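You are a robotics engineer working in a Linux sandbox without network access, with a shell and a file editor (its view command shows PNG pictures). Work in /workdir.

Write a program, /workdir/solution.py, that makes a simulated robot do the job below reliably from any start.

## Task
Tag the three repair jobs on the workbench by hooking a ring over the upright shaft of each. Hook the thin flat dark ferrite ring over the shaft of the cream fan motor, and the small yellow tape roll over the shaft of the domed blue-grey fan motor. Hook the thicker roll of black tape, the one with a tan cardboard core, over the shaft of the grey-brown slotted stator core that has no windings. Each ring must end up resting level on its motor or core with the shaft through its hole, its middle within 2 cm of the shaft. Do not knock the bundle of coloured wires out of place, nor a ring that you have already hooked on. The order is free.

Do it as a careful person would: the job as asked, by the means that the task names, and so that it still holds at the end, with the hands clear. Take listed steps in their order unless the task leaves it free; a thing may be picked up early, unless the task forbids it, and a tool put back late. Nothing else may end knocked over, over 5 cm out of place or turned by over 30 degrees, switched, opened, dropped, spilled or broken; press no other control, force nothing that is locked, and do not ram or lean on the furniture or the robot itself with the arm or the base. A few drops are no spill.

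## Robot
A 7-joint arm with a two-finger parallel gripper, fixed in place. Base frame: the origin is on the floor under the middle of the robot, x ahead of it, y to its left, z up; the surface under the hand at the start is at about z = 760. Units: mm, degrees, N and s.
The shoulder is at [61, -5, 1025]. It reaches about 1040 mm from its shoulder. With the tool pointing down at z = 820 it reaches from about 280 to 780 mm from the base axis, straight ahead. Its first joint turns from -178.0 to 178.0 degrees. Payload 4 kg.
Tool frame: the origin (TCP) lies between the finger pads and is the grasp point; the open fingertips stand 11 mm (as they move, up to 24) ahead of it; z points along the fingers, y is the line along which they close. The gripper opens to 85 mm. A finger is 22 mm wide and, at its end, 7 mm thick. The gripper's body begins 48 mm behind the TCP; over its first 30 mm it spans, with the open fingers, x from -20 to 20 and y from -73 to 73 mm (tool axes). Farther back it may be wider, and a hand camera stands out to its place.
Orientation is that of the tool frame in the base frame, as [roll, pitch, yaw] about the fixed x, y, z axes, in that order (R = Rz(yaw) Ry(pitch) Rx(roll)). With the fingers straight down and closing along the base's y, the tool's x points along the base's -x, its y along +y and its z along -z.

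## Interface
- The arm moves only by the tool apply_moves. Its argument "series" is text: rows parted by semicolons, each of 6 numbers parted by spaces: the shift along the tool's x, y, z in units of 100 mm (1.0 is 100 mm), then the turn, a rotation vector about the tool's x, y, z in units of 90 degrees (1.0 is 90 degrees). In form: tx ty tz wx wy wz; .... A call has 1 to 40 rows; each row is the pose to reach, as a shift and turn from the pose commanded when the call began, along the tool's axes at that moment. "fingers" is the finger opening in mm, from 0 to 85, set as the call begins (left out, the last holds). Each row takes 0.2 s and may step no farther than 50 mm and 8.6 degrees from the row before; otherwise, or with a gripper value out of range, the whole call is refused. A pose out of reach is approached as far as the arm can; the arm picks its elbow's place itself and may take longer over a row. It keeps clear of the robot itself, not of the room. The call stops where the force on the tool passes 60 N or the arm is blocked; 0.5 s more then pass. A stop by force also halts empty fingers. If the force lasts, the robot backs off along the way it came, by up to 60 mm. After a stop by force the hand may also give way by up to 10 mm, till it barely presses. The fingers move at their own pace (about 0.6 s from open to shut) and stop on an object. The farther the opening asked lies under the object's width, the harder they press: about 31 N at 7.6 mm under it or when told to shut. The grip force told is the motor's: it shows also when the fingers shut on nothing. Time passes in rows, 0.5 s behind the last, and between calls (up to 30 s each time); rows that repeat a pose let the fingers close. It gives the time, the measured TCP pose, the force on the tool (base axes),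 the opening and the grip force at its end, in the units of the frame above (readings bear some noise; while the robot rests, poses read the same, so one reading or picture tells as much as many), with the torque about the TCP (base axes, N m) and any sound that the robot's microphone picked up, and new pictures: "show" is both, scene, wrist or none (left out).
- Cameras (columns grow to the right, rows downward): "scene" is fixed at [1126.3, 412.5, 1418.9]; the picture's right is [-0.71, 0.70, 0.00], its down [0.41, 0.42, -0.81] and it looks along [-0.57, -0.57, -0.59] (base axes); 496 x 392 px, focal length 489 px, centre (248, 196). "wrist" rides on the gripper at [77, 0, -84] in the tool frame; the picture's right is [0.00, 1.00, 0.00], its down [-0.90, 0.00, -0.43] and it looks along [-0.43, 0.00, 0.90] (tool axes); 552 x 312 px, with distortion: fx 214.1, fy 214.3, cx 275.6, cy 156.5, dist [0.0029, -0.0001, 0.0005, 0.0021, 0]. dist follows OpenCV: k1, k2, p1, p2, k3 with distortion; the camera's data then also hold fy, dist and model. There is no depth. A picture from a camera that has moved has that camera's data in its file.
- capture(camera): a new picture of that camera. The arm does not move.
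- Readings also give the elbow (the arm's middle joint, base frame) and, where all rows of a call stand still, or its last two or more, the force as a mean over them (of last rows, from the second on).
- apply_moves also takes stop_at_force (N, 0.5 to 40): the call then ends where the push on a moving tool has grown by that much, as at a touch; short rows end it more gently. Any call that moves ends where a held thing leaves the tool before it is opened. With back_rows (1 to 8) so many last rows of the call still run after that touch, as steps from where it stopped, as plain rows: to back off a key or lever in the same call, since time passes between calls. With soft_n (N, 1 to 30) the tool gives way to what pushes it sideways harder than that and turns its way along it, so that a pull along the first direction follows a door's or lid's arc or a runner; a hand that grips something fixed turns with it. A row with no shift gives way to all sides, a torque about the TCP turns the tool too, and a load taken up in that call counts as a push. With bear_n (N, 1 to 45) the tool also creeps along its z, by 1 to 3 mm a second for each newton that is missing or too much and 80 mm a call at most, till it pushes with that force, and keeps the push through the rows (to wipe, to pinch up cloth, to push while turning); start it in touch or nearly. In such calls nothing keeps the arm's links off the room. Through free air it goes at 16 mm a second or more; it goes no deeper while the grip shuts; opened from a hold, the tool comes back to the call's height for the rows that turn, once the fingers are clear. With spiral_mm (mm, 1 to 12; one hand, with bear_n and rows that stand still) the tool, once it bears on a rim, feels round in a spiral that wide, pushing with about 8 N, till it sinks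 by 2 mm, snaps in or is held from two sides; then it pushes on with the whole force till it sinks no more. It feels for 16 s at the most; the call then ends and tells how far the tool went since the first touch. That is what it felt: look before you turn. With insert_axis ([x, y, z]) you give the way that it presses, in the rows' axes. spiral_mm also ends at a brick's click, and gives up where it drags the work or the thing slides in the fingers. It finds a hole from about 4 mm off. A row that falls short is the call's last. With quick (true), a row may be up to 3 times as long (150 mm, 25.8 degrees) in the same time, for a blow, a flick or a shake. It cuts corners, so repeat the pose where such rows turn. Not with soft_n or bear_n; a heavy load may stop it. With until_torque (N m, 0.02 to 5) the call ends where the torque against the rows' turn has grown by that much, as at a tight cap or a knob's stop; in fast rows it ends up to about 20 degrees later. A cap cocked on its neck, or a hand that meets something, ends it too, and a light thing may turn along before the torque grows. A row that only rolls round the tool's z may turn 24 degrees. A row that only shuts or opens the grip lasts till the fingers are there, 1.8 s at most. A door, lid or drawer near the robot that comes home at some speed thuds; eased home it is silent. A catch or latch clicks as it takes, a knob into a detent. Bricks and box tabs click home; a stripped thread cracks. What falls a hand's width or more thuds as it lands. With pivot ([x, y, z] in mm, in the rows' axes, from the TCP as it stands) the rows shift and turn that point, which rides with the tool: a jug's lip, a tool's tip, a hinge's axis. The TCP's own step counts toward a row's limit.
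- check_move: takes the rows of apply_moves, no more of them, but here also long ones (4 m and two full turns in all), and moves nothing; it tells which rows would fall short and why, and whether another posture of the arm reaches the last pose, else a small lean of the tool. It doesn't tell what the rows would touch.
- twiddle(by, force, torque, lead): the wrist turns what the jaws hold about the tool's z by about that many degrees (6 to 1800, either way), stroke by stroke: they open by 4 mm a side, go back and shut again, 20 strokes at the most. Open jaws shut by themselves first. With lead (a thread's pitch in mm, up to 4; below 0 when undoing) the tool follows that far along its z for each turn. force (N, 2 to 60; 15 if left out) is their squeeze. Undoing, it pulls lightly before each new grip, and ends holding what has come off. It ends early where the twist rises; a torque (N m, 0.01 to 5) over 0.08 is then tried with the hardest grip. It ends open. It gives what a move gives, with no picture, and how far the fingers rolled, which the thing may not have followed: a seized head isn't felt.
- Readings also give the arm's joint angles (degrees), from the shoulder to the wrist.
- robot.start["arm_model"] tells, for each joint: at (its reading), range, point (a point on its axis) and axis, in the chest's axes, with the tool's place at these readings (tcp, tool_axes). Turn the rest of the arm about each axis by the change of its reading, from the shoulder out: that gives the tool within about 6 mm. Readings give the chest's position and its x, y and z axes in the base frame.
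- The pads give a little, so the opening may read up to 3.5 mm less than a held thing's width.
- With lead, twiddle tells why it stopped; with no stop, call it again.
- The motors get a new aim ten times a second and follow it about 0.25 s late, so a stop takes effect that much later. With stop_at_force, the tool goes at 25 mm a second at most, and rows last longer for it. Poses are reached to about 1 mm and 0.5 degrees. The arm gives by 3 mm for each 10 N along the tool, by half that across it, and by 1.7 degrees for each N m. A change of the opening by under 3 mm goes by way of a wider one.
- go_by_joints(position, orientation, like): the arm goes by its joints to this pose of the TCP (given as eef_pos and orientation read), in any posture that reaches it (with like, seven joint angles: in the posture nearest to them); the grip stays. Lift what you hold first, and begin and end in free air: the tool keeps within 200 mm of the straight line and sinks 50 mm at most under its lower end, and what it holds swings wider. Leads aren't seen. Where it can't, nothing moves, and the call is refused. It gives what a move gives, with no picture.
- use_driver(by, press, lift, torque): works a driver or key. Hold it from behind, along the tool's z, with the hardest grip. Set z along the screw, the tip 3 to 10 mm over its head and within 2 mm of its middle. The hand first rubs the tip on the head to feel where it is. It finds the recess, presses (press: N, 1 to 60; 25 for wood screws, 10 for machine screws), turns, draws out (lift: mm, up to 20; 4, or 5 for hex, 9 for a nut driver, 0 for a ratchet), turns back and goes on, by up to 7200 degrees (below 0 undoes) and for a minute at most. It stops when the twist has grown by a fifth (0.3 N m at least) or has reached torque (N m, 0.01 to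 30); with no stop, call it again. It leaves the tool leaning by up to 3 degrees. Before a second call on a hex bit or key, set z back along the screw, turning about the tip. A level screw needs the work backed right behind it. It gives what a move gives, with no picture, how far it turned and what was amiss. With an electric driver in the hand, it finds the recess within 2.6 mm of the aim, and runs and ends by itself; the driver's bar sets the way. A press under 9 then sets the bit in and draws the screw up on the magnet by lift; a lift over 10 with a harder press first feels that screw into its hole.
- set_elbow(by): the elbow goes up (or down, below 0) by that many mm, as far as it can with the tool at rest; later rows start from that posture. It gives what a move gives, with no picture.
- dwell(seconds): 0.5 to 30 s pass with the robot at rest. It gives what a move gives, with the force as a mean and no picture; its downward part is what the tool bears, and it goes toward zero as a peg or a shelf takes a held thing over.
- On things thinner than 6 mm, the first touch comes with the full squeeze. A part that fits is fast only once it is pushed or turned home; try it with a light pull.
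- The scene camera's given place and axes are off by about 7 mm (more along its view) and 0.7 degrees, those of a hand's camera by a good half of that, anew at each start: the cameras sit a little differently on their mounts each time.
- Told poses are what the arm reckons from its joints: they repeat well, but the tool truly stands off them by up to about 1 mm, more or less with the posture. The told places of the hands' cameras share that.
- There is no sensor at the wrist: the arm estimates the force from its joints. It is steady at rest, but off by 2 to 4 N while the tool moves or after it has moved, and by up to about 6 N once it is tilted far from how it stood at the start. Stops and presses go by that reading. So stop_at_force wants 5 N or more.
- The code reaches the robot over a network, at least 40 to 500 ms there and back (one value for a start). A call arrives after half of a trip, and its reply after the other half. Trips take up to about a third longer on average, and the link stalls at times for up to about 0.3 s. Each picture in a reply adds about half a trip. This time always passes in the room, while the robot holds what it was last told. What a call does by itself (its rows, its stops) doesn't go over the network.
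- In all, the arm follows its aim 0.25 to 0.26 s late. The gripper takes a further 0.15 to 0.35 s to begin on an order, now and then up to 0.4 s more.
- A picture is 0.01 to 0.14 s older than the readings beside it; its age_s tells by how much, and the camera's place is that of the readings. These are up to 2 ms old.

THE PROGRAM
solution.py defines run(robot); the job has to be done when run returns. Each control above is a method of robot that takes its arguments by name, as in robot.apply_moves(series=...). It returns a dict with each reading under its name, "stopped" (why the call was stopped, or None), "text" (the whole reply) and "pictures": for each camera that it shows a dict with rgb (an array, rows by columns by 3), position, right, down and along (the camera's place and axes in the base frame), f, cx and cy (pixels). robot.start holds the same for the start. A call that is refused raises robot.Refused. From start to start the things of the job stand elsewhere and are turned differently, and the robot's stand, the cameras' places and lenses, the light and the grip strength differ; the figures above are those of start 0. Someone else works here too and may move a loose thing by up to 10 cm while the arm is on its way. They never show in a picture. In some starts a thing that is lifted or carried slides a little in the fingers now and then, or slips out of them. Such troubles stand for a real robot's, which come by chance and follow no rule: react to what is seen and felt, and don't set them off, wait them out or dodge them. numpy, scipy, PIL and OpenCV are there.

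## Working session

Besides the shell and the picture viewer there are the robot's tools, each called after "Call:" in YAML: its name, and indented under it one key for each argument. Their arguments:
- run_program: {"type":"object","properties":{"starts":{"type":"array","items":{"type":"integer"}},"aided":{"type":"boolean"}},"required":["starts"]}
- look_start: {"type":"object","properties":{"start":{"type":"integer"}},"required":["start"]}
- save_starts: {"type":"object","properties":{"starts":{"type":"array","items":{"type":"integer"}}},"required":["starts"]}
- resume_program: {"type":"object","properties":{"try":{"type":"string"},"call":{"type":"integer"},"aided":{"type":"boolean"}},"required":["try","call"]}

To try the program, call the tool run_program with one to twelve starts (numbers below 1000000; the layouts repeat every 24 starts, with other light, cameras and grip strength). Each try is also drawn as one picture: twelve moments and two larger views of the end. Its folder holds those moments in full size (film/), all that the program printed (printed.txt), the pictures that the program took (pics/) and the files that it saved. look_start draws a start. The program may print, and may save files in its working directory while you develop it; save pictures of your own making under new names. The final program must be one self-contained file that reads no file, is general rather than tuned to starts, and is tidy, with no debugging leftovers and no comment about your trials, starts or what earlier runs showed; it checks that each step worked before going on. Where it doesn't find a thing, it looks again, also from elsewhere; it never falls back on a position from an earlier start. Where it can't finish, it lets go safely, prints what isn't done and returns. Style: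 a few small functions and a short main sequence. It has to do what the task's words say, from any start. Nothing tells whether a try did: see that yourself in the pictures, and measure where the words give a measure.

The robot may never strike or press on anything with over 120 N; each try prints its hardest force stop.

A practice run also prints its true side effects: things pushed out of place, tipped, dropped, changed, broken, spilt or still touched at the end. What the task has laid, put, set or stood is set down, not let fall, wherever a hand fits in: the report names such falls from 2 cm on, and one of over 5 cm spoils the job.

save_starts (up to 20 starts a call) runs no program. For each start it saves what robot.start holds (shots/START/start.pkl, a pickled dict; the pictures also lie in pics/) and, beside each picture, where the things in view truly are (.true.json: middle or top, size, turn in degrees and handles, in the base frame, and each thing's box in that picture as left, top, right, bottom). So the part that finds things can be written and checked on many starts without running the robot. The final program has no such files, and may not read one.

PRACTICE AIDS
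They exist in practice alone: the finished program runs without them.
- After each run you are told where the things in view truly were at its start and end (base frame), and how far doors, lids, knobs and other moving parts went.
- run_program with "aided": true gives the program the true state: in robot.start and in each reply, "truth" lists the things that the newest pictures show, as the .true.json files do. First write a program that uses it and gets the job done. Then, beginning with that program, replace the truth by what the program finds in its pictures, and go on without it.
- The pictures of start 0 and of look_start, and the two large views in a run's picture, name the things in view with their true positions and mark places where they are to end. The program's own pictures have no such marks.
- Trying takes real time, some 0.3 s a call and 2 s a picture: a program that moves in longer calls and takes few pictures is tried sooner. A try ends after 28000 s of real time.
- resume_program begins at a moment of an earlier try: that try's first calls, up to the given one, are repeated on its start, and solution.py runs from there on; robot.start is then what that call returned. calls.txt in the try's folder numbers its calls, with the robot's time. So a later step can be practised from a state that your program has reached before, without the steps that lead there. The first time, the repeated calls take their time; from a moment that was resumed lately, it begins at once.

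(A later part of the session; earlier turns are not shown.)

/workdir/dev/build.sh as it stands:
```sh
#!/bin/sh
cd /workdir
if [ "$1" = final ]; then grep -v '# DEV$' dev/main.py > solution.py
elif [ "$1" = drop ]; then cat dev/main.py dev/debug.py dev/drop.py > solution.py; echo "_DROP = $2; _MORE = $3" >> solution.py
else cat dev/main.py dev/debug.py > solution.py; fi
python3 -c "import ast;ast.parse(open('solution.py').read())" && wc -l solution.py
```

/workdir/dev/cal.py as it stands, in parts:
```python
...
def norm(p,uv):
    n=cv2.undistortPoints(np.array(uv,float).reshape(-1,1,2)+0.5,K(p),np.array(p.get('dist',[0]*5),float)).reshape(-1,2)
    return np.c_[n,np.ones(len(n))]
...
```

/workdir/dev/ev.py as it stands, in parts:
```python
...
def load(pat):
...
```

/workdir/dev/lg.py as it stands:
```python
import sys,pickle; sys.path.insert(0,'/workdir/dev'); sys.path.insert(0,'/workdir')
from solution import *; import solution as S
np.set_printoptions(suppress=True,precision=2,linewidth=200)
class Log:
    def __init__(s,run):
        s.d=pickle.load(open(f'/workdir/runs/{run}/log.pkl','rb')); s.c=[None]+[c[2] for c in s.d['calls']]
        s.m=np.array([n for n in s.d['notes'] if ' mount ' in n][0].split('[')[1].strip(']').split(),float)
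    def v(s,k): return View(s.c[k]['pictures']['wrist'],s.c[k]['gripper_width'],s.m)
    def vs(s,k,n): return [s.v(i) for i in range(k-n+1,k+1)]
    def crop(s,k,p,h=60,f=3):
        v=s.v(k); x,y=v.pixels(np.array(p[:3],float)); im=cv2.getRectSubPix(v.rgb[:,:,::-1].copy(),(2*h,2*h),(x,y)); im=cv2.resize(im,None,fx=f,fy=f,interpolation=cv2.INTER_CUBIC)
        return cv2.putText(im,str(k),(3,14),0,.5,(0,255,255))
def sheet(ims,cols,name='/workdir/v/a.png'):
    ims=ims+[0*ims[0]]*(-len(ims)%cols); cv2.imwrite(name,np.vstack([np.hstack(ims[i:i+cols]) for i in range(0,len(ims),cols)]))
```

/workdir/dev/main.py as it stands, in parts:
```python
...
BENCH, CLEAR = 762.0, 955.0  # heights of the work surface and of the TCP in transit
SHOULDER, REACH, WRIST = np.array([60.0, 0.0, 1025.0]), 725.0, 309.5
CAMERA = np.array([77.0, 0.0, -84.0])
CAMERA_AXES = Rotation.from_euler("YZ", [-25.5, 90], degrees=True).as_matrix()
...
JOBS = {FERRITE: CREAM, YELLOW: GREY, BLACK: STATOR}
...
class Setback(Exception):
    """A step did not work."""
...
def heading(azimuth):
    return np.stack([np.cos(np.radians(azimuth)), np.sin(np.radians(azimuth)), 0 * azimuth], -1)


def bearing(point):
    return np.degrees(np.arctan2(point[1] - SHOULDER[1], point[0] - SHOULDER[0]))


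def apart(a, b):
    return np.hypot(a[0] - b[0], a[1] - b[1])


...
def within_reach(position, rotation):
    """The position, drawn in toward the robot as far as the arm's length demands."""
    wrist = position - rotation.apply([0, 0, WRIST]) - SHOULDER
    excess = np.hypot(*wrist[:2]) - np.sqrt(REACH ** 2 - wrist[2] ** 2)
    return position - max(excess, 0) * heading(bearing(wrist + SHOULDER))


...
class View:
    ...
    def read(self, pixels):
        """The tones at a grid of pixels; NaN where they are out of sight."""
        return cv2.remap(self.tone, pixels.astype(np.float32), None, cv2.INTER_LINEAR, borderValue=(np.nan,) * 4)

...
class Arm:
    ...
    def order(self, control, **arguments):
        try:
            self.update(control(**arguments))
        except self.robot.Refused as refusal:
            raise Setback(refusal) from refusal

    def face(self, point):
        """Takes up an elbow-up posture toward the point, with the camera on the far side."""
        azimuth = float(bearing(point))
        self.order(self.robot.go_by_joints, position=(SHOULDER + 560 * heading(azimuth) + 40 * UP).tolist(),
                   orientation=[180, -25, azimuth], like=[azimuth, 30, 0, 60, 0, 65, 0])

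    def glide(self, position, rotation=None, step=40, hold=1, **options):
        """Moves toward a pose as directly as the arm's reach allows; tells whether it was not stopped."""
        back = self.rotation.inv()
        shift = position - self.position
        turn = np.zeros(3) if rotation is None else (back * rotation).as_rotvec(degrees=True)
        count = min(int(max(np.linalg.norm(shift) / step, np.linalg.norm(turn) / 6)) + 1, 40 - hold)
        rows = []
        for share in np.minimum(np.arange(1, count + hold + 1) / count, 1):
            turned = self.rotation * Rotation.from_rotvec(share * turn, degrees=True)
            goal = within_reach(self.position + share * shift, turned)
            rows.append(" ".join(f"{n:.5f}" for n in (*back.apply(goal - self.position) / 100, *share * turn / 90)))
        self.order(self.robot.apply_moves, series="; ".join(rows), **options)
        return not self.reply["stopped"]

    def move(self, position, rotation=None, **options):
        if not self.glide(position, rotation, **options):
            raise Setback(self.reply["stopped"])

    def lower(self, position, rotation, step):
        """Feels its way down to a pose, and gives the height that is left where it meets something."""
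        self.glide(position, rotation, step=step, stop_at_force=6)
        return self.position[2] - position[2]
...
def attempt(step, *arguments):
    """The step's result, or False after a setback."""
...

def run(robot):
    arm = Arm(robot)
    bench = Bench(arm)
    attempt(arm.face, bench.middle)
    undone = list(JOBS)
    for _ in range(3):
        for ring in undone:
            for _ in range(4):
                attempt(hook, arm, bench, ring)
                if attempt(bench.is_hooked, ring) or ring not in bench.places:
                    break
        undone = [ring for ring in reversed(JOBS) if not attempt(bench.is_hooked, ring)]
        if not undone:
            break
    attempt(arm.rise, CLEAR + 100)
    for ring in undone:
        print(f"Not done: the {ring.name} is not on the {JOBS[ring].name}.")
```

View /workdir/runs/022_start33/film.png

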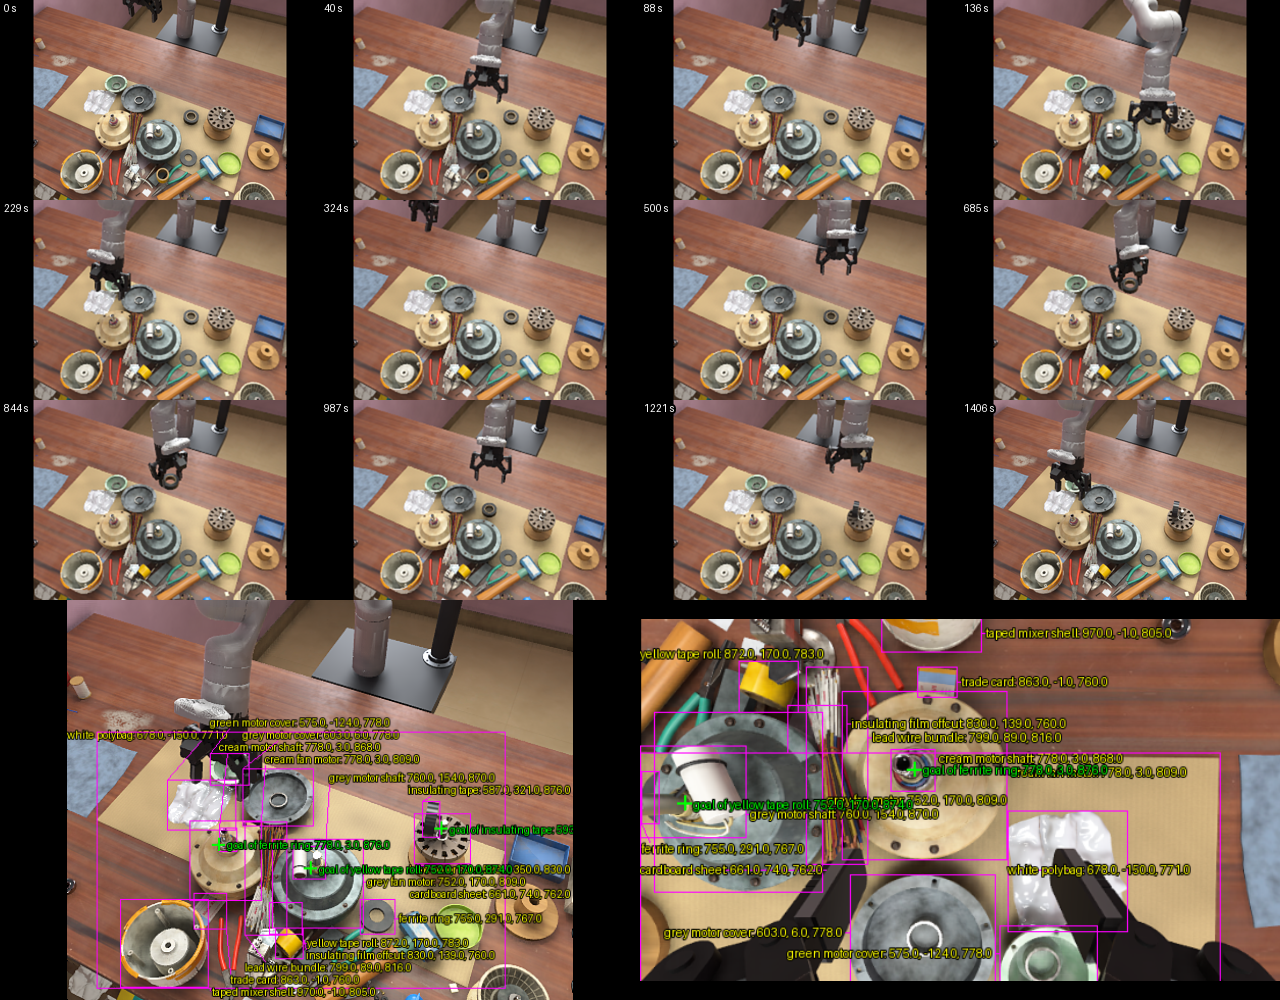

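```bash
cd /workdir/dev; python3 - <<'EOF'
from lg import *
L=Log('022_start33')
print(L.d['start'].keys())
for k in (1,2,3,5,8,13,18,19,20,22):
    c=L.d['calls'][k-1]; r=c[2]
    print(k,c[0],r['eef_pos'],r['orientation'],r.get('joint angles'),r['stopped'],r['clock'])
print(L.c[19]['text']); print(L.d['calls'][18][1]['series']); print(L.c[1]['text'])
for j in L.d['start']['arm_model']['joints'] if 'arm_model' in L.d['start'] else []: print(j)
EOF
```

```text
dict_keys(['stopped', 'text', 'clock', 'eef_pos', 'orientation', 'wrist_force', 'mean force', 'ft_torque', 'gripper_width', 'grip_force', 'joint angles', 'elbow', "joints allow a turn about the tool's z of", 'chest position', 'chest axes', 'pictures', 'arm_model'])
1 go_by_joints [619.1, 31.9, 1065.5] [-179.9, -25.1, 3.4] [-15.8, 19.5, -26.4, 86.9, 13.1, 50.9, -10.1] None 86.2
2 apply_moves [532.2, 27.8, 1050.1] [179.8, -25.0, 3.4] [-20.9, 8.2, -27.7, 103.5, 7.1, 44.4, -6.3] None 88.0
3 apply_moves [526.1, 137.9, 1019.5] [-179.8, -24.9, -41.9] [27.1, 19.8, -5.5, 92.9, 29.0, 63.1, -86.4] None 90.9
5 apply_moves [425.9, -39.4, 1019.7] [180.0, -38.0, -16.6] [0.5, -10.5, -3.0, 134.2, 31.3, 23.1, -45.6] None 97.4
8 apply_moves [611.4, 31.3, 1000.3] [179.7, -24.9, 3.4] [150.4, -23.5, 137.9, 98.1, 26.5, 41.2, -19.8] None 106.6
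13 apply_moves [758.2, -1.3, 944.9] [-179.8, -25.2, 0.1] [157.7, -45.8, 140.3, 72.3, 38.5, 47.9, -22.3] None 121.5
18 apply_moves [739.7, 278.9, 944.3] [-179.8, -25.1, 22.6] [175.1, -60.2, 112.2, 62.5, 66.2, 64.5, -31.1] None 136.2
19 apply_moves [740.6, 280.6, 945.9] [-179.6, -24.4, 16.6] [175.4, -69.0, 93.2, 60.7, 85.5, 78.4, -40.6] None 143.9
20 apply_moves [740.6, 280.5, 945.0] [-179.6, -24.4, 16.7] [175.4, -69.6, 92.2, 60.7, 86.5, 79.1, -40.7] None 144.8
22 apply_moves [741.3, 279.3, 943.9] [-179.6, -24.4, 15.8] [175.4, -70.5, 90.6, 60.9, 88.4, 80.2, -41.7] None 148.7
clock: 143.9
eef_pos: [740.6, 280.6, 945.9]
orientation: [-179.6, -24.4, 16.6]
wrist_force: [-0.4, 1.8, 1.4]
ft_torque: [-0.23, 0.14, -0.25]
gripper_width: 73.3
grip_force: 0.1
joint angles: [175.4, -69.0, 93.2, 60.7, 85.5, 78.4, -40.6]
elbow: [450.0, -20.2, 1180.9]
out of reach, approached as far as the arm can: row 2 (row 2: joint 1 at its end (1 is at the shoulder); short by 3.0 mm and 5.0 degrees)
joints allow a turn about the tool's z of: [130.0, -210.0]
chest position: [0.2, -0.0, 1024.8]
chest axes: [[1.0, 0.0, 0.0], [0.0, 1.0, 0.0], [0.0, 0.0, 1.0]]
0.02259 -0.00856 -0.00252 -0.02383 -0.00580 0.05684; 0.04517 -0.01711 -0.00504 -0.04766 -0.01159 0.11368; 0.06776 -0.02567 -0.00756 -0.07149 -0.01739 0.17052; 0.09034 -0.03423 -0.01008 -0.09532 -0.02318 0.22736; 0.11293 -0.04279 -0.01259 -0.11915 -0.02898 0.28421; 0.13551 -0.05134 -0.01511 -0.14298 -0.03477 0.34105; 0.15810 -0.05990 -0.01763 -0.16680 -0.04057 0.39789; 0.18069 -0.06846 -0.02015 -0.19063 -0.04637 0.45473; 0.20327 -0.07702 -0.02267 -0.21446 -0.05216 0.51157; 0.20327 -0.07702 -0.02267 -0.21446 -0.05216 0.51157
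clock: 86.2
eef_pos: [619.1, 31.9, 1065.5]
orientation: [-179.9, -25.1, 3.4]
wrist_force: [2.3, 3.0, 0.9]
ft_torque: [-0.47, 0.38, -0.21]
gripper_width: 53.6
grip_force: 0.1
joint angles: [-15.8, 19.5, -26.4, 86.9, 13.1, 50.9, -10.1]
elbow: [190.9, -43.2, 1422.0]
chest position: [0.2, -0.0, 1024.8]
chest axes: [[1.0, 0.0, 0.0], [0.0, 1.0, 0.0], [0.0, 0.0, 1.0]]Traceback (most recent call last):
  File "<stdin>", line 8, in <module>
KeyError: 'joints'
```

```bash
cd /workdir/dev; python3 - <<'EOF'
import pickle,glob,numpy as np
np.set_printoptions(suppress=True,precision=0,linewidth=200)
for f in sorted(glob.glob('../runs/01[1-2]*/log.pkl')+glob.glob('../runs/01[59]*/log.pkl')+glob.glob('../runs/02[01]*/log.pkl')):
    d=pickle.load(open(f,'rb')); C=[c[2] for c in d['calls'] if 'joint angles' in c[2]]
    J=np.array([c['joint angles'] for c in C]); P=np.array([c['eef_pos'] for c in C])
    J[:,0]-=np.degrees(np.arctan2(P[:,1],P[:,0]-60))
    print(f.split('/')[2],J.min(0),J.max(0),'short',[i+1 for i,c in enumerate(C) if 'out of reach' in c['text']])
d=pickle.load(open('../runs/022_start33/log.pkl','rb')); print(d['start']['arm_model'])
for k in range(4,9): print(d['calls'][k-1][2]['eef_pos'],d['calls'][k-1][2]['joint angles'])
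EOF
```

```text
011_start10 [-39.  14. -49.  17.   4.  22. -94.] [ 10.  76.   2. 121.  32.  98.  49.] short []
011_start13 [-49.  11. -59.  17.  11.  20. -95.] [ 10.  80.  -1. 123.  56.  97.  66.] short []
011_start14 [-25.  17. -29.  18.  -5.  25. -74.] [ 19.  76.  18. 113.  20.  97.  56.] short []
011_start16 [-39.  16. -48.  17.  10.  23. -90.] [ 11.  78.   2. 118.  33.  99.  50.] short []
011_start23 [-40.  16. -53.  18.  11.  22. -90.] [ 10.  79.  -0. 114.  44.  98.  49.] short []
011_start6 [-41.  15. -64.  17.  11.  23. -93.] [ 13.  79.   3. 116.  41.  98.  60.] short []
011_start7 [-47.  12. -57.  17.  11.  21. -91.] [ 10.  75.  -0. 119.  45.  97.  46.] short []
011_start8 [-43.  13. -54.  19.   9.  22. -95.] [ 10.  75.  -1. 117.  47.  95.  47.] short []
012_start11 [-37.  14. -49.  18.   7.  22. -93.] [ 10.  76.   2. 121.  30.  98.  49.] short []
012_start12 [-47.  12. -62.  17.  12.  20. -93.] [ 10.  76.  -1. 111.  51.  95.  50.] short []
012_start15 [-35.  14. -44.  18.   9.  24. -89.] [ 11.  76.   3. 121.  28.  98.  51.] short []
012_start17 [-41.  14. -51.  17.   7.  21. -94.] [ 11.  73.   2. 121.  33.  98.  48.] short []
012_start18 [-41.  14. -64.  16.   7.  21. -90.] [ 11.  76.   2. 121.  40.  97.  65.] short []
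012_start19 [-47.  12. -79.  16.  11.  21. -93.] [ 10.  75.  -0. 117.  51.  96.  60.] short []
012_start20 [ -43.   13.  -60.   17.    8.   22. -101.] [ 13.  77.   2. 120.  40.  96.  52.] short []
012_start21 [-45.  13. -53.  17.   9.  21. -99.] [ 12.  77.   1. 121.  35.  95.  47.] short []
012_start22 [-43.  14. -52.  18.   7.  22. -92.] [ 10.  75.   0. 121.  52.  97.  48.] short []
012_start28 [-37.  17. -50.  16.  10.  23. -88.] [  9.  78.  -1. 116.  36.  99.  48.] short []
012_start38 [-27.  17. -35.  17.  -8.  23. -76.] [ 18.  76.  17. 113.  27.  97.  54.] short []
012_start9 [-46.  12. -59.  18.  11.  21. -94.] [ 10.  75.  -2. 112.  51.  96.  46.] short []
015_start1 [-40.  14. -49.  19.   5.  21. -93.] [ 11.  70.   3. 108.  30.  98.  49.] short []
015_start14 [-26.  18. -47.  18.  -4.  24. -59.] [ 18.  82.  18. 100.  17.  96.  92.] short []
015_start18 [ -41.   14.  -50.   19.    6.   21. -100.] [ 11.  70.   3. 109.  31.  96.  48.] short []
015_start22 [-42.  14. -52.  18.   8.  21. -74.] [ 10.  76.  -2. 109.  36.  98.  48.] short []
015_start5 [-49.  14. -72.  18.   6.  21. -75.] [ 10.  75.  -1. 112.  46.  98.  68.] short []
015_start9 [-58.  13. -74.  18.  12.  22. -82.] [ 10.  77.  -2. 112.  54.  96.  45.] short []
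019_start10 [-40.  14. -50.  19.   7.  22. -68.] [ 12.  60.   3. 121.  34.  97.  49.] short []
019_start13 [-50.  11. -58.  35.  11.  20. -72.] [ 10.  54.  -1. 123.  42.  91.  45.] short []
019_start16 [-39.  16. -51.  18.   9.  22. -88.] [ 10.  60.  -1. 118.  35.  98.  49.] short []
019_start2 [-38.  15. -49.  17.   5.  22. -68.] [ 10.  61.   2. 120.  30.  99.  49.] short []
019_start3 [-46.  13. -55.  28.  10.  20. -71.] [ 10.  57.  -1. 114.  38.  93.  46.] short []
019_start7 [-49.  12. -65.  29.  11.  21. -71.] [ 10.  66.  -1. 113.  43.  94.  55.] short []
020_start31 [-46.  12. -63.  17.  11.  21. -84.] [ 10.  80.  -2. 112.  54.  98.  71.] short []
021_start33 [ -69.  -19.  -85.   18.  -54.   21. -102.] [ 51.  78.  88. 139.  54.  98. 101.] short []
{'at': [-132.96, -34.54, -84.99, 90.15, -34.53, 92.56, -132.73], 'range': [[-175.0, 175.0], [-126.0, 126.0], [-175.0, 175.0], [2.0, 145.0], [-175.0, 175.0], [-117.0, 117.0], [-175.0, 175.0]], 'point': [[60.0, 0.0, -128.4], [56.1, 3.7, 0.0], [132.7, 95.3, 173.3], [217.9, 186.1, 343.0], [363.4, 36.8, 349.3], [435.5, -40.7, 354.3], [436.1, -40.7, 186.8]], 'axis': [[0.0, 0.0, 1.0], [0.7319, -0.6815, 0.0], [-0.3864, -0.415, -0.8237], [0.6231, 0.541, -0.5648], [-0.679, 0.7326, -0.0474], [0.7334, 0.6798, 0.0016], [-0.0031, 0.001, 1.0]], 'slides': [False, False, False, False, False, False, False], 'tcp': [436.6, -40.9, 44.8], 'tool_axes': [[-1.0, -0.0017, -0.0031], [-0.0017, 1.0, -0.001], [0.0031, -0.001, -1.0]]}
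[418.6, 80.5, 1020.7] [49.0, -15.6, 37.1, 135.2, 3.2, 20.1, 11.1]
[425.9, -39.4, 1019.7] [0.5, -10.5, -3.0, 134.2, 31.3, 23.1, -45.6]
[538.2, -82.7, 1019.8] [109.2, -34.4, 109.3, 94.3, 13.7, 58.7, 50.3]
[572.4, 30.0, 999.8] [154.6, -31.0, 137.0, 82.4, 22.8, 70.0, -16.1]
[611.4, 31.3, 1000.3] [150.4, -23.5, 137.9, 98.1, 26.5, 41.2, -19.8]
```

```bash
cd /workdir; python3 - <<'EOF'
p='dev/main.py'
s=open(p).read()
def rep(a,b,n=1):
    global s
    assert s.count(a)==n,(a,s.count(a))
    s=s.replace(a,b)
rep('''SHOULDER, REACH, WRIST = np.array([60.0, 0.0, 1025.0]), 725.0, 309.5
''','''SHOULDER, UPPER_ARM, FOREARM, WRIST = np.array([60.0, 0.0, 1025.0]), 420.0, 314.0, 309.5
''')
rep('''    """The position, drawn in toward the robot as far as the arm's length demands."""
    wrist = position - rotation.apply([0, 0, WRIST]) - SHOULDER
    excess = np.hypot(*wrist[:2]) - np.sqrt(REACH ** 2 - wrist[2] ** 2)
    return position - max(excess, 0) * heading(bearing(wrist + SHOULDER))
''','''    """The position, shifted so that the arm is neither stretched out nor has its upper arm upright."""
    wrist = position - rotation.apply([0, 0, WRIST])
    distance, rise = apart(wrist, SHOULDER), wrist[2] - SHOULDER[2]
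    nearest = np.sqrt(max((FOREARM + 15) ** 2 - (rise - UPPER_ARM) ** 2, 0))
    farthest = np.sqrt((UPPER_ARM + FOREARM - 9) ** 2 - rise ** 2)
    return position + (np.clip(distance, nearest, farthest) - distance) * heading(bearing(wrist))
''')
rep('''        azimuth = float(bearing(point))
''','''        self.rise(CLEAR + 100)
        azimuth = float(bearing(point))
''')
rep('''        self.order(self.robot.apply_moves, series="; ".join(rows), **options)
        return not self.reply["stopped"]

    def move(self, position, rotation=None, **options):
        if not self.glide(position, rotation, **options):
            raise Setback(self.reply["stopped"])
''','''        self.order(self.robot.apply_moves, series="; ".join(rows), **options)
        arrived = np.linalg.norm(goal - self.position) < 8 and (turned.inv() * self.rotation).magnitude() < 0.07
        if not (arrived or self.reply["stopped"]):
            raise Setback("the arm fell short of its aim")

    def move(self, position, rotation=None, **options):
        self.glide(position, rotation, **options)
        if self.reply["stopped"]:
            raise Setback(self.reply["stopped"])
''')
rep('''as directly as the arm's reach allows; tells whether it was not stopped."""''','''as directly as the arm's reach allows, until it is there or is stopped."""''')
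rep('''    attempt(arm.face, bench.middle)
    undone = list(JOBS)
    for _ in range(3):
        for ring in undone:
            for _ in range(4):
                attempt(hook, arm, bench, ring)
                if attempt(bench.is_hooked, ring) or ring not in bench.places:
                    break
''','''    attempt(arm.face, bench.middle)
    undone = list(JOBS)
    for _ in range(3):
        for ring in undone:
            hook_and_check(arm, bench, ring)
''')
rep('''def run(robot):''','''def hook_and_check(arm, bench, ring):
    """Tries a few times, each time from a fresh posture, until the ring is seen on its shaft or is lost."""
    for _ in range(4):
        attempt(hook, arm, bench, ring)
        if attempt(bench.is_hooked, ring):
            return
        attempt(arm.face, bench.middle)
        if ring not in bench.places:
            return


def run(robot):''')
open(p,'w').write(s)
EOF
grep -n "REACH" dev/main.py; sh dev/build.sh; cd dev; python3 - <<'EOF'
# how far do natural moves end from their goals?
import pickle,glob,numpy as np
from scipy.spatial.transform import Rotation as R
E=[]
for f in sorted(glob.glob('../runs/01[1-2]*/log.pkl')):
    d=pickle.load(open(f,'rb')); C=d['calls']
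    for a,b in zip(C,C[1:]):
        if b[0]!='apply_moves' or b[2]['stopped']: continue
        r=R.from_euler('xyz',a[2]['orientation'],degrees=True); row=np.array(b[1]['series'].split(';')[-1].split(),float)
        g=np.array(a[2]['eef_pos'])+r.apply(row[:3]*100); t=r*R.from_rotvec(row[3:]*90,degrees=True)
        E.append((np.linalg.norm(g-b[2]['eef_pos']),np.degrees((t.inv()*R.from_euler('xyz',b[2]['orientation'],degrees=True)).magnitude())))
E=np.array(E); print(len(E),np.percentile(E,[50,99,99.9,100],axis=0))
EOF
sed -n '44,50p' ../runs/022_start33/calls.txt; sed -n '1,2p' ../runs/022_start33/calls.txt
```

```text
806 solution.py
2018 [[0.65405476 0.22388846]
 [3.19461709 0.56158743]
 [4.29634518 0.69086233]
 [4.91985646 0.70389136]]
44 130.7 s apply_moves
45 132.6 s apply_moves
46 134.3 s apply_moves
47 136.2 s apply_moves
48 143.9 s apply_moves
49 144.8 s apply_moves
50 147.7 s apply_moves
1 7.4 s go_by_joints
2 9.2 s apply_moves
```

```bash
cd /workdir; sed -i 's/np.linalg.norm(goal - self.position) < 8 and/np.linalg.norm(goal - self.position) < 10 and/' dev/main.py; sed -i 's/> 260:/> 400:/' dev/debug.py; sh dev/build.sh; cp dev/main.py dev/main_v15.py
```

```text
806 solution.py
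```

Call:
resume_program:
  try: "022_start33"
  call: 48

```text
start 33: the program ran to its end; ended at 829 s after 220 calls; force stops 0; side effects: tape roll tipped; tape roll was dropped, not set down; picture: runs/023_start33/film.png
truly, at the start (base frame, mm): ferrite ring middle [755.0, 291.0, 767.0], turned 90.0 degrees; cream fan motor middle [778.0, 3.0, 809.0], turned 90.0 degrees; yellow tape roll middle [860.0, 236.0, 788.0], turned 90.0 degrees; grey fan motor middle [752.0, 169.0, 809.0], turned 90.0 degrees; insulating tape middle [590.0, 238.0, 772.0], turned 66.0 degrees; bare stator core middle [590.0, 350.0, 830.0], turned 90.0 degrees; lead wire bundle middle [798.0, 88.0, 816.0], turned 18.0 degrees; green motor cover middle [575.0, -125.0, 778.0], turned 90.0 degrees; grey motor cover middle [603.0, 5.0, 778.0], turned 90.0 degrees; cardboard sheet middle [661.0, 73.0, 762.0], turned 90.0 degrees; cream motor shaft middle [778.0, 3.0, 868.0], turned to -0.0 degrees (shut 0.0, open 360.0); white polybag middle [679.0, -150.0, 771.0], its own corners [[738.0, -182.0, 763.0], [724.0, -85.0, 773.0], [611.0, -100.0, 773.0], [637.0, -220.0, 768.0]], 78% lying open; grey motor shaft middle [760.0, 154.0, 870.0], turned to 0.1 degrees (shut 0.0, open 360.0)
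truly, at the end (base frame, mm): ferrite ring middle [778.0, 3.0, 869.0], turned 9.0 degrees; cream fan motor middle [778.0, 3.0, 809.0], turned 90.0 degrees; yellow tape roll middle [872.0, 170.0, 783.0], turned -107.0 degrees; grey fan motor middle [752.0, 169.0, 809.0], turned 90.0 degrees; insulating tape middle [590.0, 349.0, 857.0], turned 50.0 degrees; bare stator core middle [590.0, 350.0, 830.0], turned 90.0 degrees; lead wire bundle middle [798.0, 88.0, 816.0], turned 18.0 degrees; cream motor shaft middle [778.0, 3.0, 868.0], turned to -0.1 degrees (shut 0.0, open 360.0); grey motor shaft middle [760.0, 154.0, 870.0], turned to 0.1 degrees (shut 0.0, open 360.0); grey motor cover middle [603.0, 5.0, 778.0], turned 90.0 degrees; white polybag middle [679.0, -150.0, 771.0], its own corners [[738.0, -182.0, 763.0], [724.0, -85.0, 773.0], [611.0, -100.0, 773.0], [637.0, -220.0, 768.0]], 78% lying open; cardboard sheet middle [661.0, 73.0, 762.0], turned 90.0 degrees; trade card middle [863.0, -1.0, 760.0], turned 174.0 degrees; green motor cover middle [575.0, -125.0, 778.0], turned 90.0 degrees; taped mixer shell middle [970.0, -1.0, 805.0], turned 90.0 degrees; insulating film offcut middle [830.0, 139.0, 760.0], turned 90.0 degrees
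truly, parts that move: cream motor shaft turns from 0 (shut) to 360 (open) degrees: -0 at the start, -0.1 to -0 on the way, -0.1 at the end; grey motor shaft turns from 0 (shut) to 360 (open) degrees: 0.1 at the start, 0.1 to 0.1 on the way, 0.1 at the end; paper press lever turns from 0 (shut) to 31 (open) degrees: -0 at the start, -0 to -0 on the way, -0 at the end; green long-nose pliers handle turns from 2 (shut) to -22 (open) degrees: -0 at the start, -0 to -0 on the way, -0 at the end; red wire stripper handle turns from 10 (shut) to -14 (open) degrees: 0 at the start, 0 to 0 on the way, 0 at the end; fan stand spindle turns from 0 (shut) to 360 (open) degrees: -0 at the start, -0 to -0 on the way, -0 at the end; test board switch turns from 0 (shut) to 44 (open) degrees: -0 at the start, -0 to -0 on the way, -0 at the end
Setback: the arm fell short of its aim
Setback: the arm fell short of its aim
Setback: the yellow tape roll is nowhere to be seen
Setback: the yellow tape roll is nowhere to be seen
Setback: the yellow tape roll is nowhere to be seen
Not done: the yellow tape roll is not on the blue-grey fan motor.
```

```bash
cd /workdir/dev; python3 - <<'EOF'
from lg import *
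L=Log('023_start33')
for k in range(1,8):
    c=L.d['calls'][k-1]; r=c[2]
    print(k,c[0],r['eef_pos'],r['orientation'],r.get('joint angles'),r['stopped'],[l for l in r['text'].split('\n') if 'reach' in l])
C=[c[2] for c in L.d['calls']][8:]
J=np.array([c['joint angles'] for c in C]); P=np.array([c['eef_pos'] for c in C]); J[:,0]-=np.degrees(np.arctan2(P[:,1],P[:,0]-60))
print(J.min(0),J.max(0),[i+9 for i,c in enumerate(C) if 'out of reach' in c['text']],L.d['notes'][-1])
EOF
```

```text
1 apply_moves [741.3, 279.5, 951.5] [-179.7, -24.5, 16.7] [175.4, -67.8, 94.9, 60.1, 83.6, 77.7, -39.9] None ['out of reach, approached as far as the arm can: row 1 (row 1: joint 1 at its end (1 is at the shoulder); short by 12.0 mm and 0.0 degrees)']
2 apply_moves [690.0, 16.7, 1050.1] [-179.9, -25.2, 1.6] [142.2, -56.5, 84.6, 77.1, 74.7, 82.7, -42.0] None []
3 apply_moves [688.2, 127.8, 1019.6] [179.8, -25.1, -43.6] [173.1, -55.3, 105.3, 61.5, 77.9, 96.5, -92.5] None []
4 apply_moves [579.7, 74.6, 1021.0] [-179.9, -37.9, 21.6] [126.1, -59.3, 71.2, 113.8, 82.5, 66.3, -49.7] None []
5 apply_moves [582.6, -46.5, 1018.8] [-179.8, -38.3, -18.6] [123.4, -48.0, 80.8, 114.7, 87.0, 73.6, -85.5] None []
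6 apply_moves [694.5, -91.7, 1019.7] [-179.7, -24.9, 46.6] [132.8, -70.3, 74.0, 61.2, 67.8, 90.7, 25.3] None []
7 apply_moves [731.3, 18.2, 1000.0] [-179.9, -4.9, 1.6] [164.0, -64.9, 95.6, 35.2, 72.2, 102.6, -18.9] None []
[-77.87 -69.8  -91.    18.3   10.2   20.8  -99.7 ] [162.03  74.6  105.8  122.    86.3  102.3   51.5 ] [22] #219 cpu 178. 939.87 131.43
```

```bash
cd /workdir; sh dev/build.sh final; awk 'length>120{print FNR": "length}' solution.py; grep -n "note(\|DEV\|open(\|imwrite\|truth" solution.py; python3 -m pyflakes solution.py 2>&1 | head; sed -n '1,75p;286,328p' solution.py
```

```text
761 solution.py
python3.13: No module named pyflakes
"""Hooks three rings over the shafts of two fan motors and a stator core."""
import itertools
from dataclasses import dataclass
from operator import itemgetter

import cv2
import numpy as np
from scipy import ndimage, signal
from scipy.optimize import least_squares
from scipy.spatial.transform import Rotation

UP = np.array([0.0, 0.0, 1.0])
BENCH, CLEAR = 762.0, 955.0  # heights of the work surface and of the TCP in transit
SHOULDER, UPPER_ARM, FOREARM, WRIST = np.array([60.0, 0.0, 1025.0]), 420.0, 314.0, 309.5
CAMERA = np.array([77.0, 0.0, -84.0])
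CAMERA_AXES = Rotation.from_euler("YZ", [-25.5, 90], degrees=True).as_matrix()
FITTINGS = (((60, 96), (-17, 17), (-88, -70)), ((40, 78), (-48, 48), (-135, -120)),
            ((-55, -28), (-18, 18), (-112, -72)))  # boxes on the hand: their spans in the tool's x, y and z
PLAY, SQUEEZE = 10.0, 12.0  # finger opening over and under a ring's width
ROOMY, DOUBT = 8.0, 3.0  # clearance of the hand that is ample, and how well clearances are known
SURE = 0.7  # share of a thing's outline that has to show before it counts as found

# Places to look from: ahead of and beside the target, turn, tilt and height of the hand.
SURVEY = ((-40, 0, 0, 25, 1050), (-40, 110, -45, 25, 1020), (-150, 60, 20, 38, 1020), (-150, -60, -20, 38, 1020),
          (-40, -110, 45, 25, 1020), (0, 0, 0, 5, 1000), (40, 0, 0, 25, 1000))
CLOSE_UP = tuple((ahead, side, 0, 25, 945) for ahead, side in ((-55, 0), (-55, 35), (-55, -35), (-90, 5), (-20, -5)))


@dataclass(frozen=True)
class Shape:
    """A round thing, placed by a pose: the middle of its top face and two slopes in degrees.

    Circles are (radius, rise over that face, depth of the dark wall under it: negative if it faces
    in). Bands are (radius, colour) on that face. Seat and shaft are the rises of the place where a
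    ring rests and of the shaft's end. Slots is the radius at which the face is slotted.
    """
    name: str
    height: float
    circles: tuple
    bands: tuple
    seat: float = 0
    shaft: float = 0
    slots: float = 0

    @property
    def radius(self):
        return self.circles[0][0]

    @property
    def thin(self):
        return self.height < 12


# Colours are logarithms: green against the picture's mean, red over green, green over blue.
DARK, TAN, OCHRE = (-0.3, 0.01, 0.02), (0.1, 0.10, 0.17), (0.1, 0.16, 0.32)
IVORY, SLATE, BROWN = (0.45, 0.10, 0.23), (0.1, -0.07, 0.02), (-0.1, 0.13, 0.13)
FERRITE = Shape("ferrite ring", 8, ((31.5, 0, 6.5), (13.3, 0, -6.5)), ((18.5, DARK), (26, DARK)))
YELLOW = Shape("yellow tape roll", 30, ((21.5, 0, 0), (16.6, 0, 0)), ((19, OCHRE),))
BLACK = Shape("black tape roll", 19, ((31, 0, 19), (20.4, 0, 0), (17.2, 0, 0)), ((26, DARK), (18.8, TAN)))
CREAM = Shape("cream fan motor", 54, ((78, 0, 0), (47, 22, 0)), ((70, IVORY), (45, IVORY)), seat=48, shaft=81)
GREY = Shape("blue-grey fan motor", 54, ((83, 0, 0), (66, 3, 0), (51, 19, 0)), ((74, SLATE), (45, SLATE)),
             seat=40, shaft=80)
STATOR = Shape("stator core", 86, ((50, 0, 0),), ((33, BROWN), (47.5, BROWN)), shaft=43, slots=43)
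JOBS = {FERRITE: CREAM, YELLOW: GREY, BLACK: STATOR}
SEARCH_ORDER = (BLACK, YELLOW, FERRITE, *JOBS.values())  # the black roll comes first, lest it pass for another ring


class Setback(Exception):
    """A step did not work."""


# ---------------------------------------------------------------- geometry

def heading(azimuth):
    return np.stack([np.cos(np.radians(azimuth)), np.sin(np.radians(azimuth)), 0 * azimuth], -1)
    return pixels + steps[best, None] * normals, normals, weights


def refine(views, shape, guess):
    """Fits the pose to the pictures' edges; also gives the share of the outline that agrees."""
    pose, stiffness = guess, np.array([0.01, 0.01, 0.05] + [50 if shape.shaft else len(views)] * 2)
    for window in (2.5, 1.5, 1.0):
        at, normals, weights = map(np.concatenate, zip(*[
            nearest_edges(view, *outline(view, shape, pose), window) for view in views]))
        seen = np.isfinite(weights)

        def misses(trial):
            return ((np.vstack([outline(view, shape, trial)[0] for view in views]) - at) * normals).sum(1)[seen]

        pose = least_squares(lambda trial: np.r_[weights[seen] * np.arcsinh(misses(trial) / 0.4),
                                                 stiffness * (trial - guess)],
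                             pose, loss="soft_l1", xtol=1e-5, ftol=1e-3).x
    return ((abs(misses(pose)) < 1) * weights[seen]).sum() / max(seen.sum(), len(seen) / 3), pose


def match(views, shape, planes, span, others=()):
    """The (share, pose) of the shape's best likeness in any of these planes, away from other things."""
    guesses = [likeness(views, shape, plane, span, 2.0) for plane in planes]
    score, guess = max((guess for guess in guesses if all(apart(guess[1], other) > 35 for other in others)),
                       key=itemgetter(0), default=(0, None))
    return refine(views, shape, guess) if score > 0.14 else (0, None)


def find(views, shape, near, span, rises=(0,), others=(), least=0.5):
    """The shape's pose within the span around a pose, or so much higher; None if too little of it agrees."""
    share, pose = match(views, shape, [near + np.r_[rise * UP, 0, 0] for rise in rises], span, others)
    return pose if share > least else None


def find_lying(views, shape, near, span, others):
    """Looks for the shape on the bench, and for a ring also on top of other things."""
    near = np.r_[near[:2], BENCH + shape.height, 0, 0]
    if shape.shaft:
        return find(views, shape, near, span)
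    pose = find(views, shape, near, span, (0, 9), others, least=SURE)
    return find(views, shape, near, span, range(0, 130, 9), others, least=SURE) if pose is None else pose
```

```bash
cd /workdir; sed -n '/^class Bench/,/^# ---.*handling/p;/^def attempt/,$p' dev/main.py | grep -v '# DEV$'
```

```text
class Bench:
    """Where the motors, the core and the rings were last seen."""

    def __init__(self, arm):
        self.arm, self.places = arm, {}
        scene = View(arm.reply["pictures"]["scene"])
        aim = scene.origin + scene.told[:, 2] * (BENCH - scene.origin[2]) / scene.told[2, 2]
        self.middle = np.median([likeness([scene], post, np.r_[aim[:2], BENCH + post.height, 0, 0], 600, 3.0)[1][:3]
                                 for post in JOBS.values()], 0)

    def other_rings(self, shape):
        return [self.places[ring] for ring in JOBS if ring in self.places and ring is not shape and not shape.shaft]

    def survey(self, wanted):
        """Looks over the bench from above, and farther afield until the wanted thing is found."""
        for ahead, side in ((-30, 0), (-60, 220), (-60, -220), (-220, 0)):
            centre = self.middle + ahead * heading(bearing(self.middle)) + side * heading(bearing(self.middle) + 90)
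            views = self.arm.look_around(centre, SURVEY)
            if self.arm.mount is None:
                self.arm.mount = calibrate(views)
            for shape in [shape for shape in SEARCH_ORDER if shape not in self.places]:
                if (pose := find_lying(views, shape, centre, 350, self.other_rings(shape))) is not None:
                    self.places[shape] = pose
            if wanted in self.places:
                return
        raise Setback(f"the {wanted.name} is nowhere to be seen")

    def inspect(self, shape, spots=CLOSE_UP):
        """Measures a thing's pose from right above it, following it if it has moved; gives the views."""
        for _ in range(4):
            if shape not in self.places:
                self.survey(shape)
            last = self.places.pop(shape)
            views = self.arm.look_around(last, spots)
            pose = find(views, shape, last, 20, least=SURE)
            if pose is None:
                pose = find_lying(views, shape, last, 150, self.other_rings(shape))
            if pose is None and shape in JOBS:
                pose = find_leaning(views, shape, last, 110, self.other_rings(shape))
            if pose is not None:
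                self.places[shape] = pose
                if apart(pose, last) < 25:
                    return views
        raise Setback(f"the {shape.name} could not be measured")

    def is_hooked(self, ring):
        """Whether the ring is seen to rest level on its seat, around the shaft."""
        post = JOBS[ring]
        if {ring, post} <= self.places.keys() and apart(self.places[ring], self.places[post]) > 60:
            return False
        views, place = self.inspect(post, CLOSE_UP[1:3]), self.places[post]
        seat = place + np.r_[(post.seat + ring.height) * UP, 0, 0]
        pose = find(views, ring, seat, 20, (-4, 4))
        if pose is None:
            return False
        self.places[ring] = pose
        return apart(pose, place) < 12 and abs(pose[2] - seat[2]) < 8 and np.hypot(*pose[3:]) < 12


# ---------------------------------------------------------------- handling the rings
def attempt(step, *arguments):
    """The step's result, or False after a setback."""
    try:
        return step(*arguments)
    except Setback as setback:
        print(f"Setback: {setback}")
        return False


def hook_and_check(arm, bench, ring):
    """Tries a few times, each time from a fresh posture, until the ring is seen on its shaft or is lost."""
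    for _ in range(4):
        attempt(hook, arm, bench, ring)
        if attempt(bench.is_hooked, ring):
            return
        attempt(arm.face, bench.middle)
        if ring not in bench.places:
            return


def run(robot):
    arm = Arm(robot)
    bench = Bench(arm)
    attempt(arm.face, bench.middle)
    undone = list(JOBS)
    for _ in range(3):
        for ring in undone:
            hook_and_check(arm, bench, ring)
        undone = [ring for ring in reversed(JOBS) if not attempt(bench.is_hooked, ring)]
        if not undone:
            break
    attempt(arm.rise, CLEAR + 100)
    for ring in undone:
        print(f"Not done: the {ring.name} is not on the {JOBS[ring].name}.")
```

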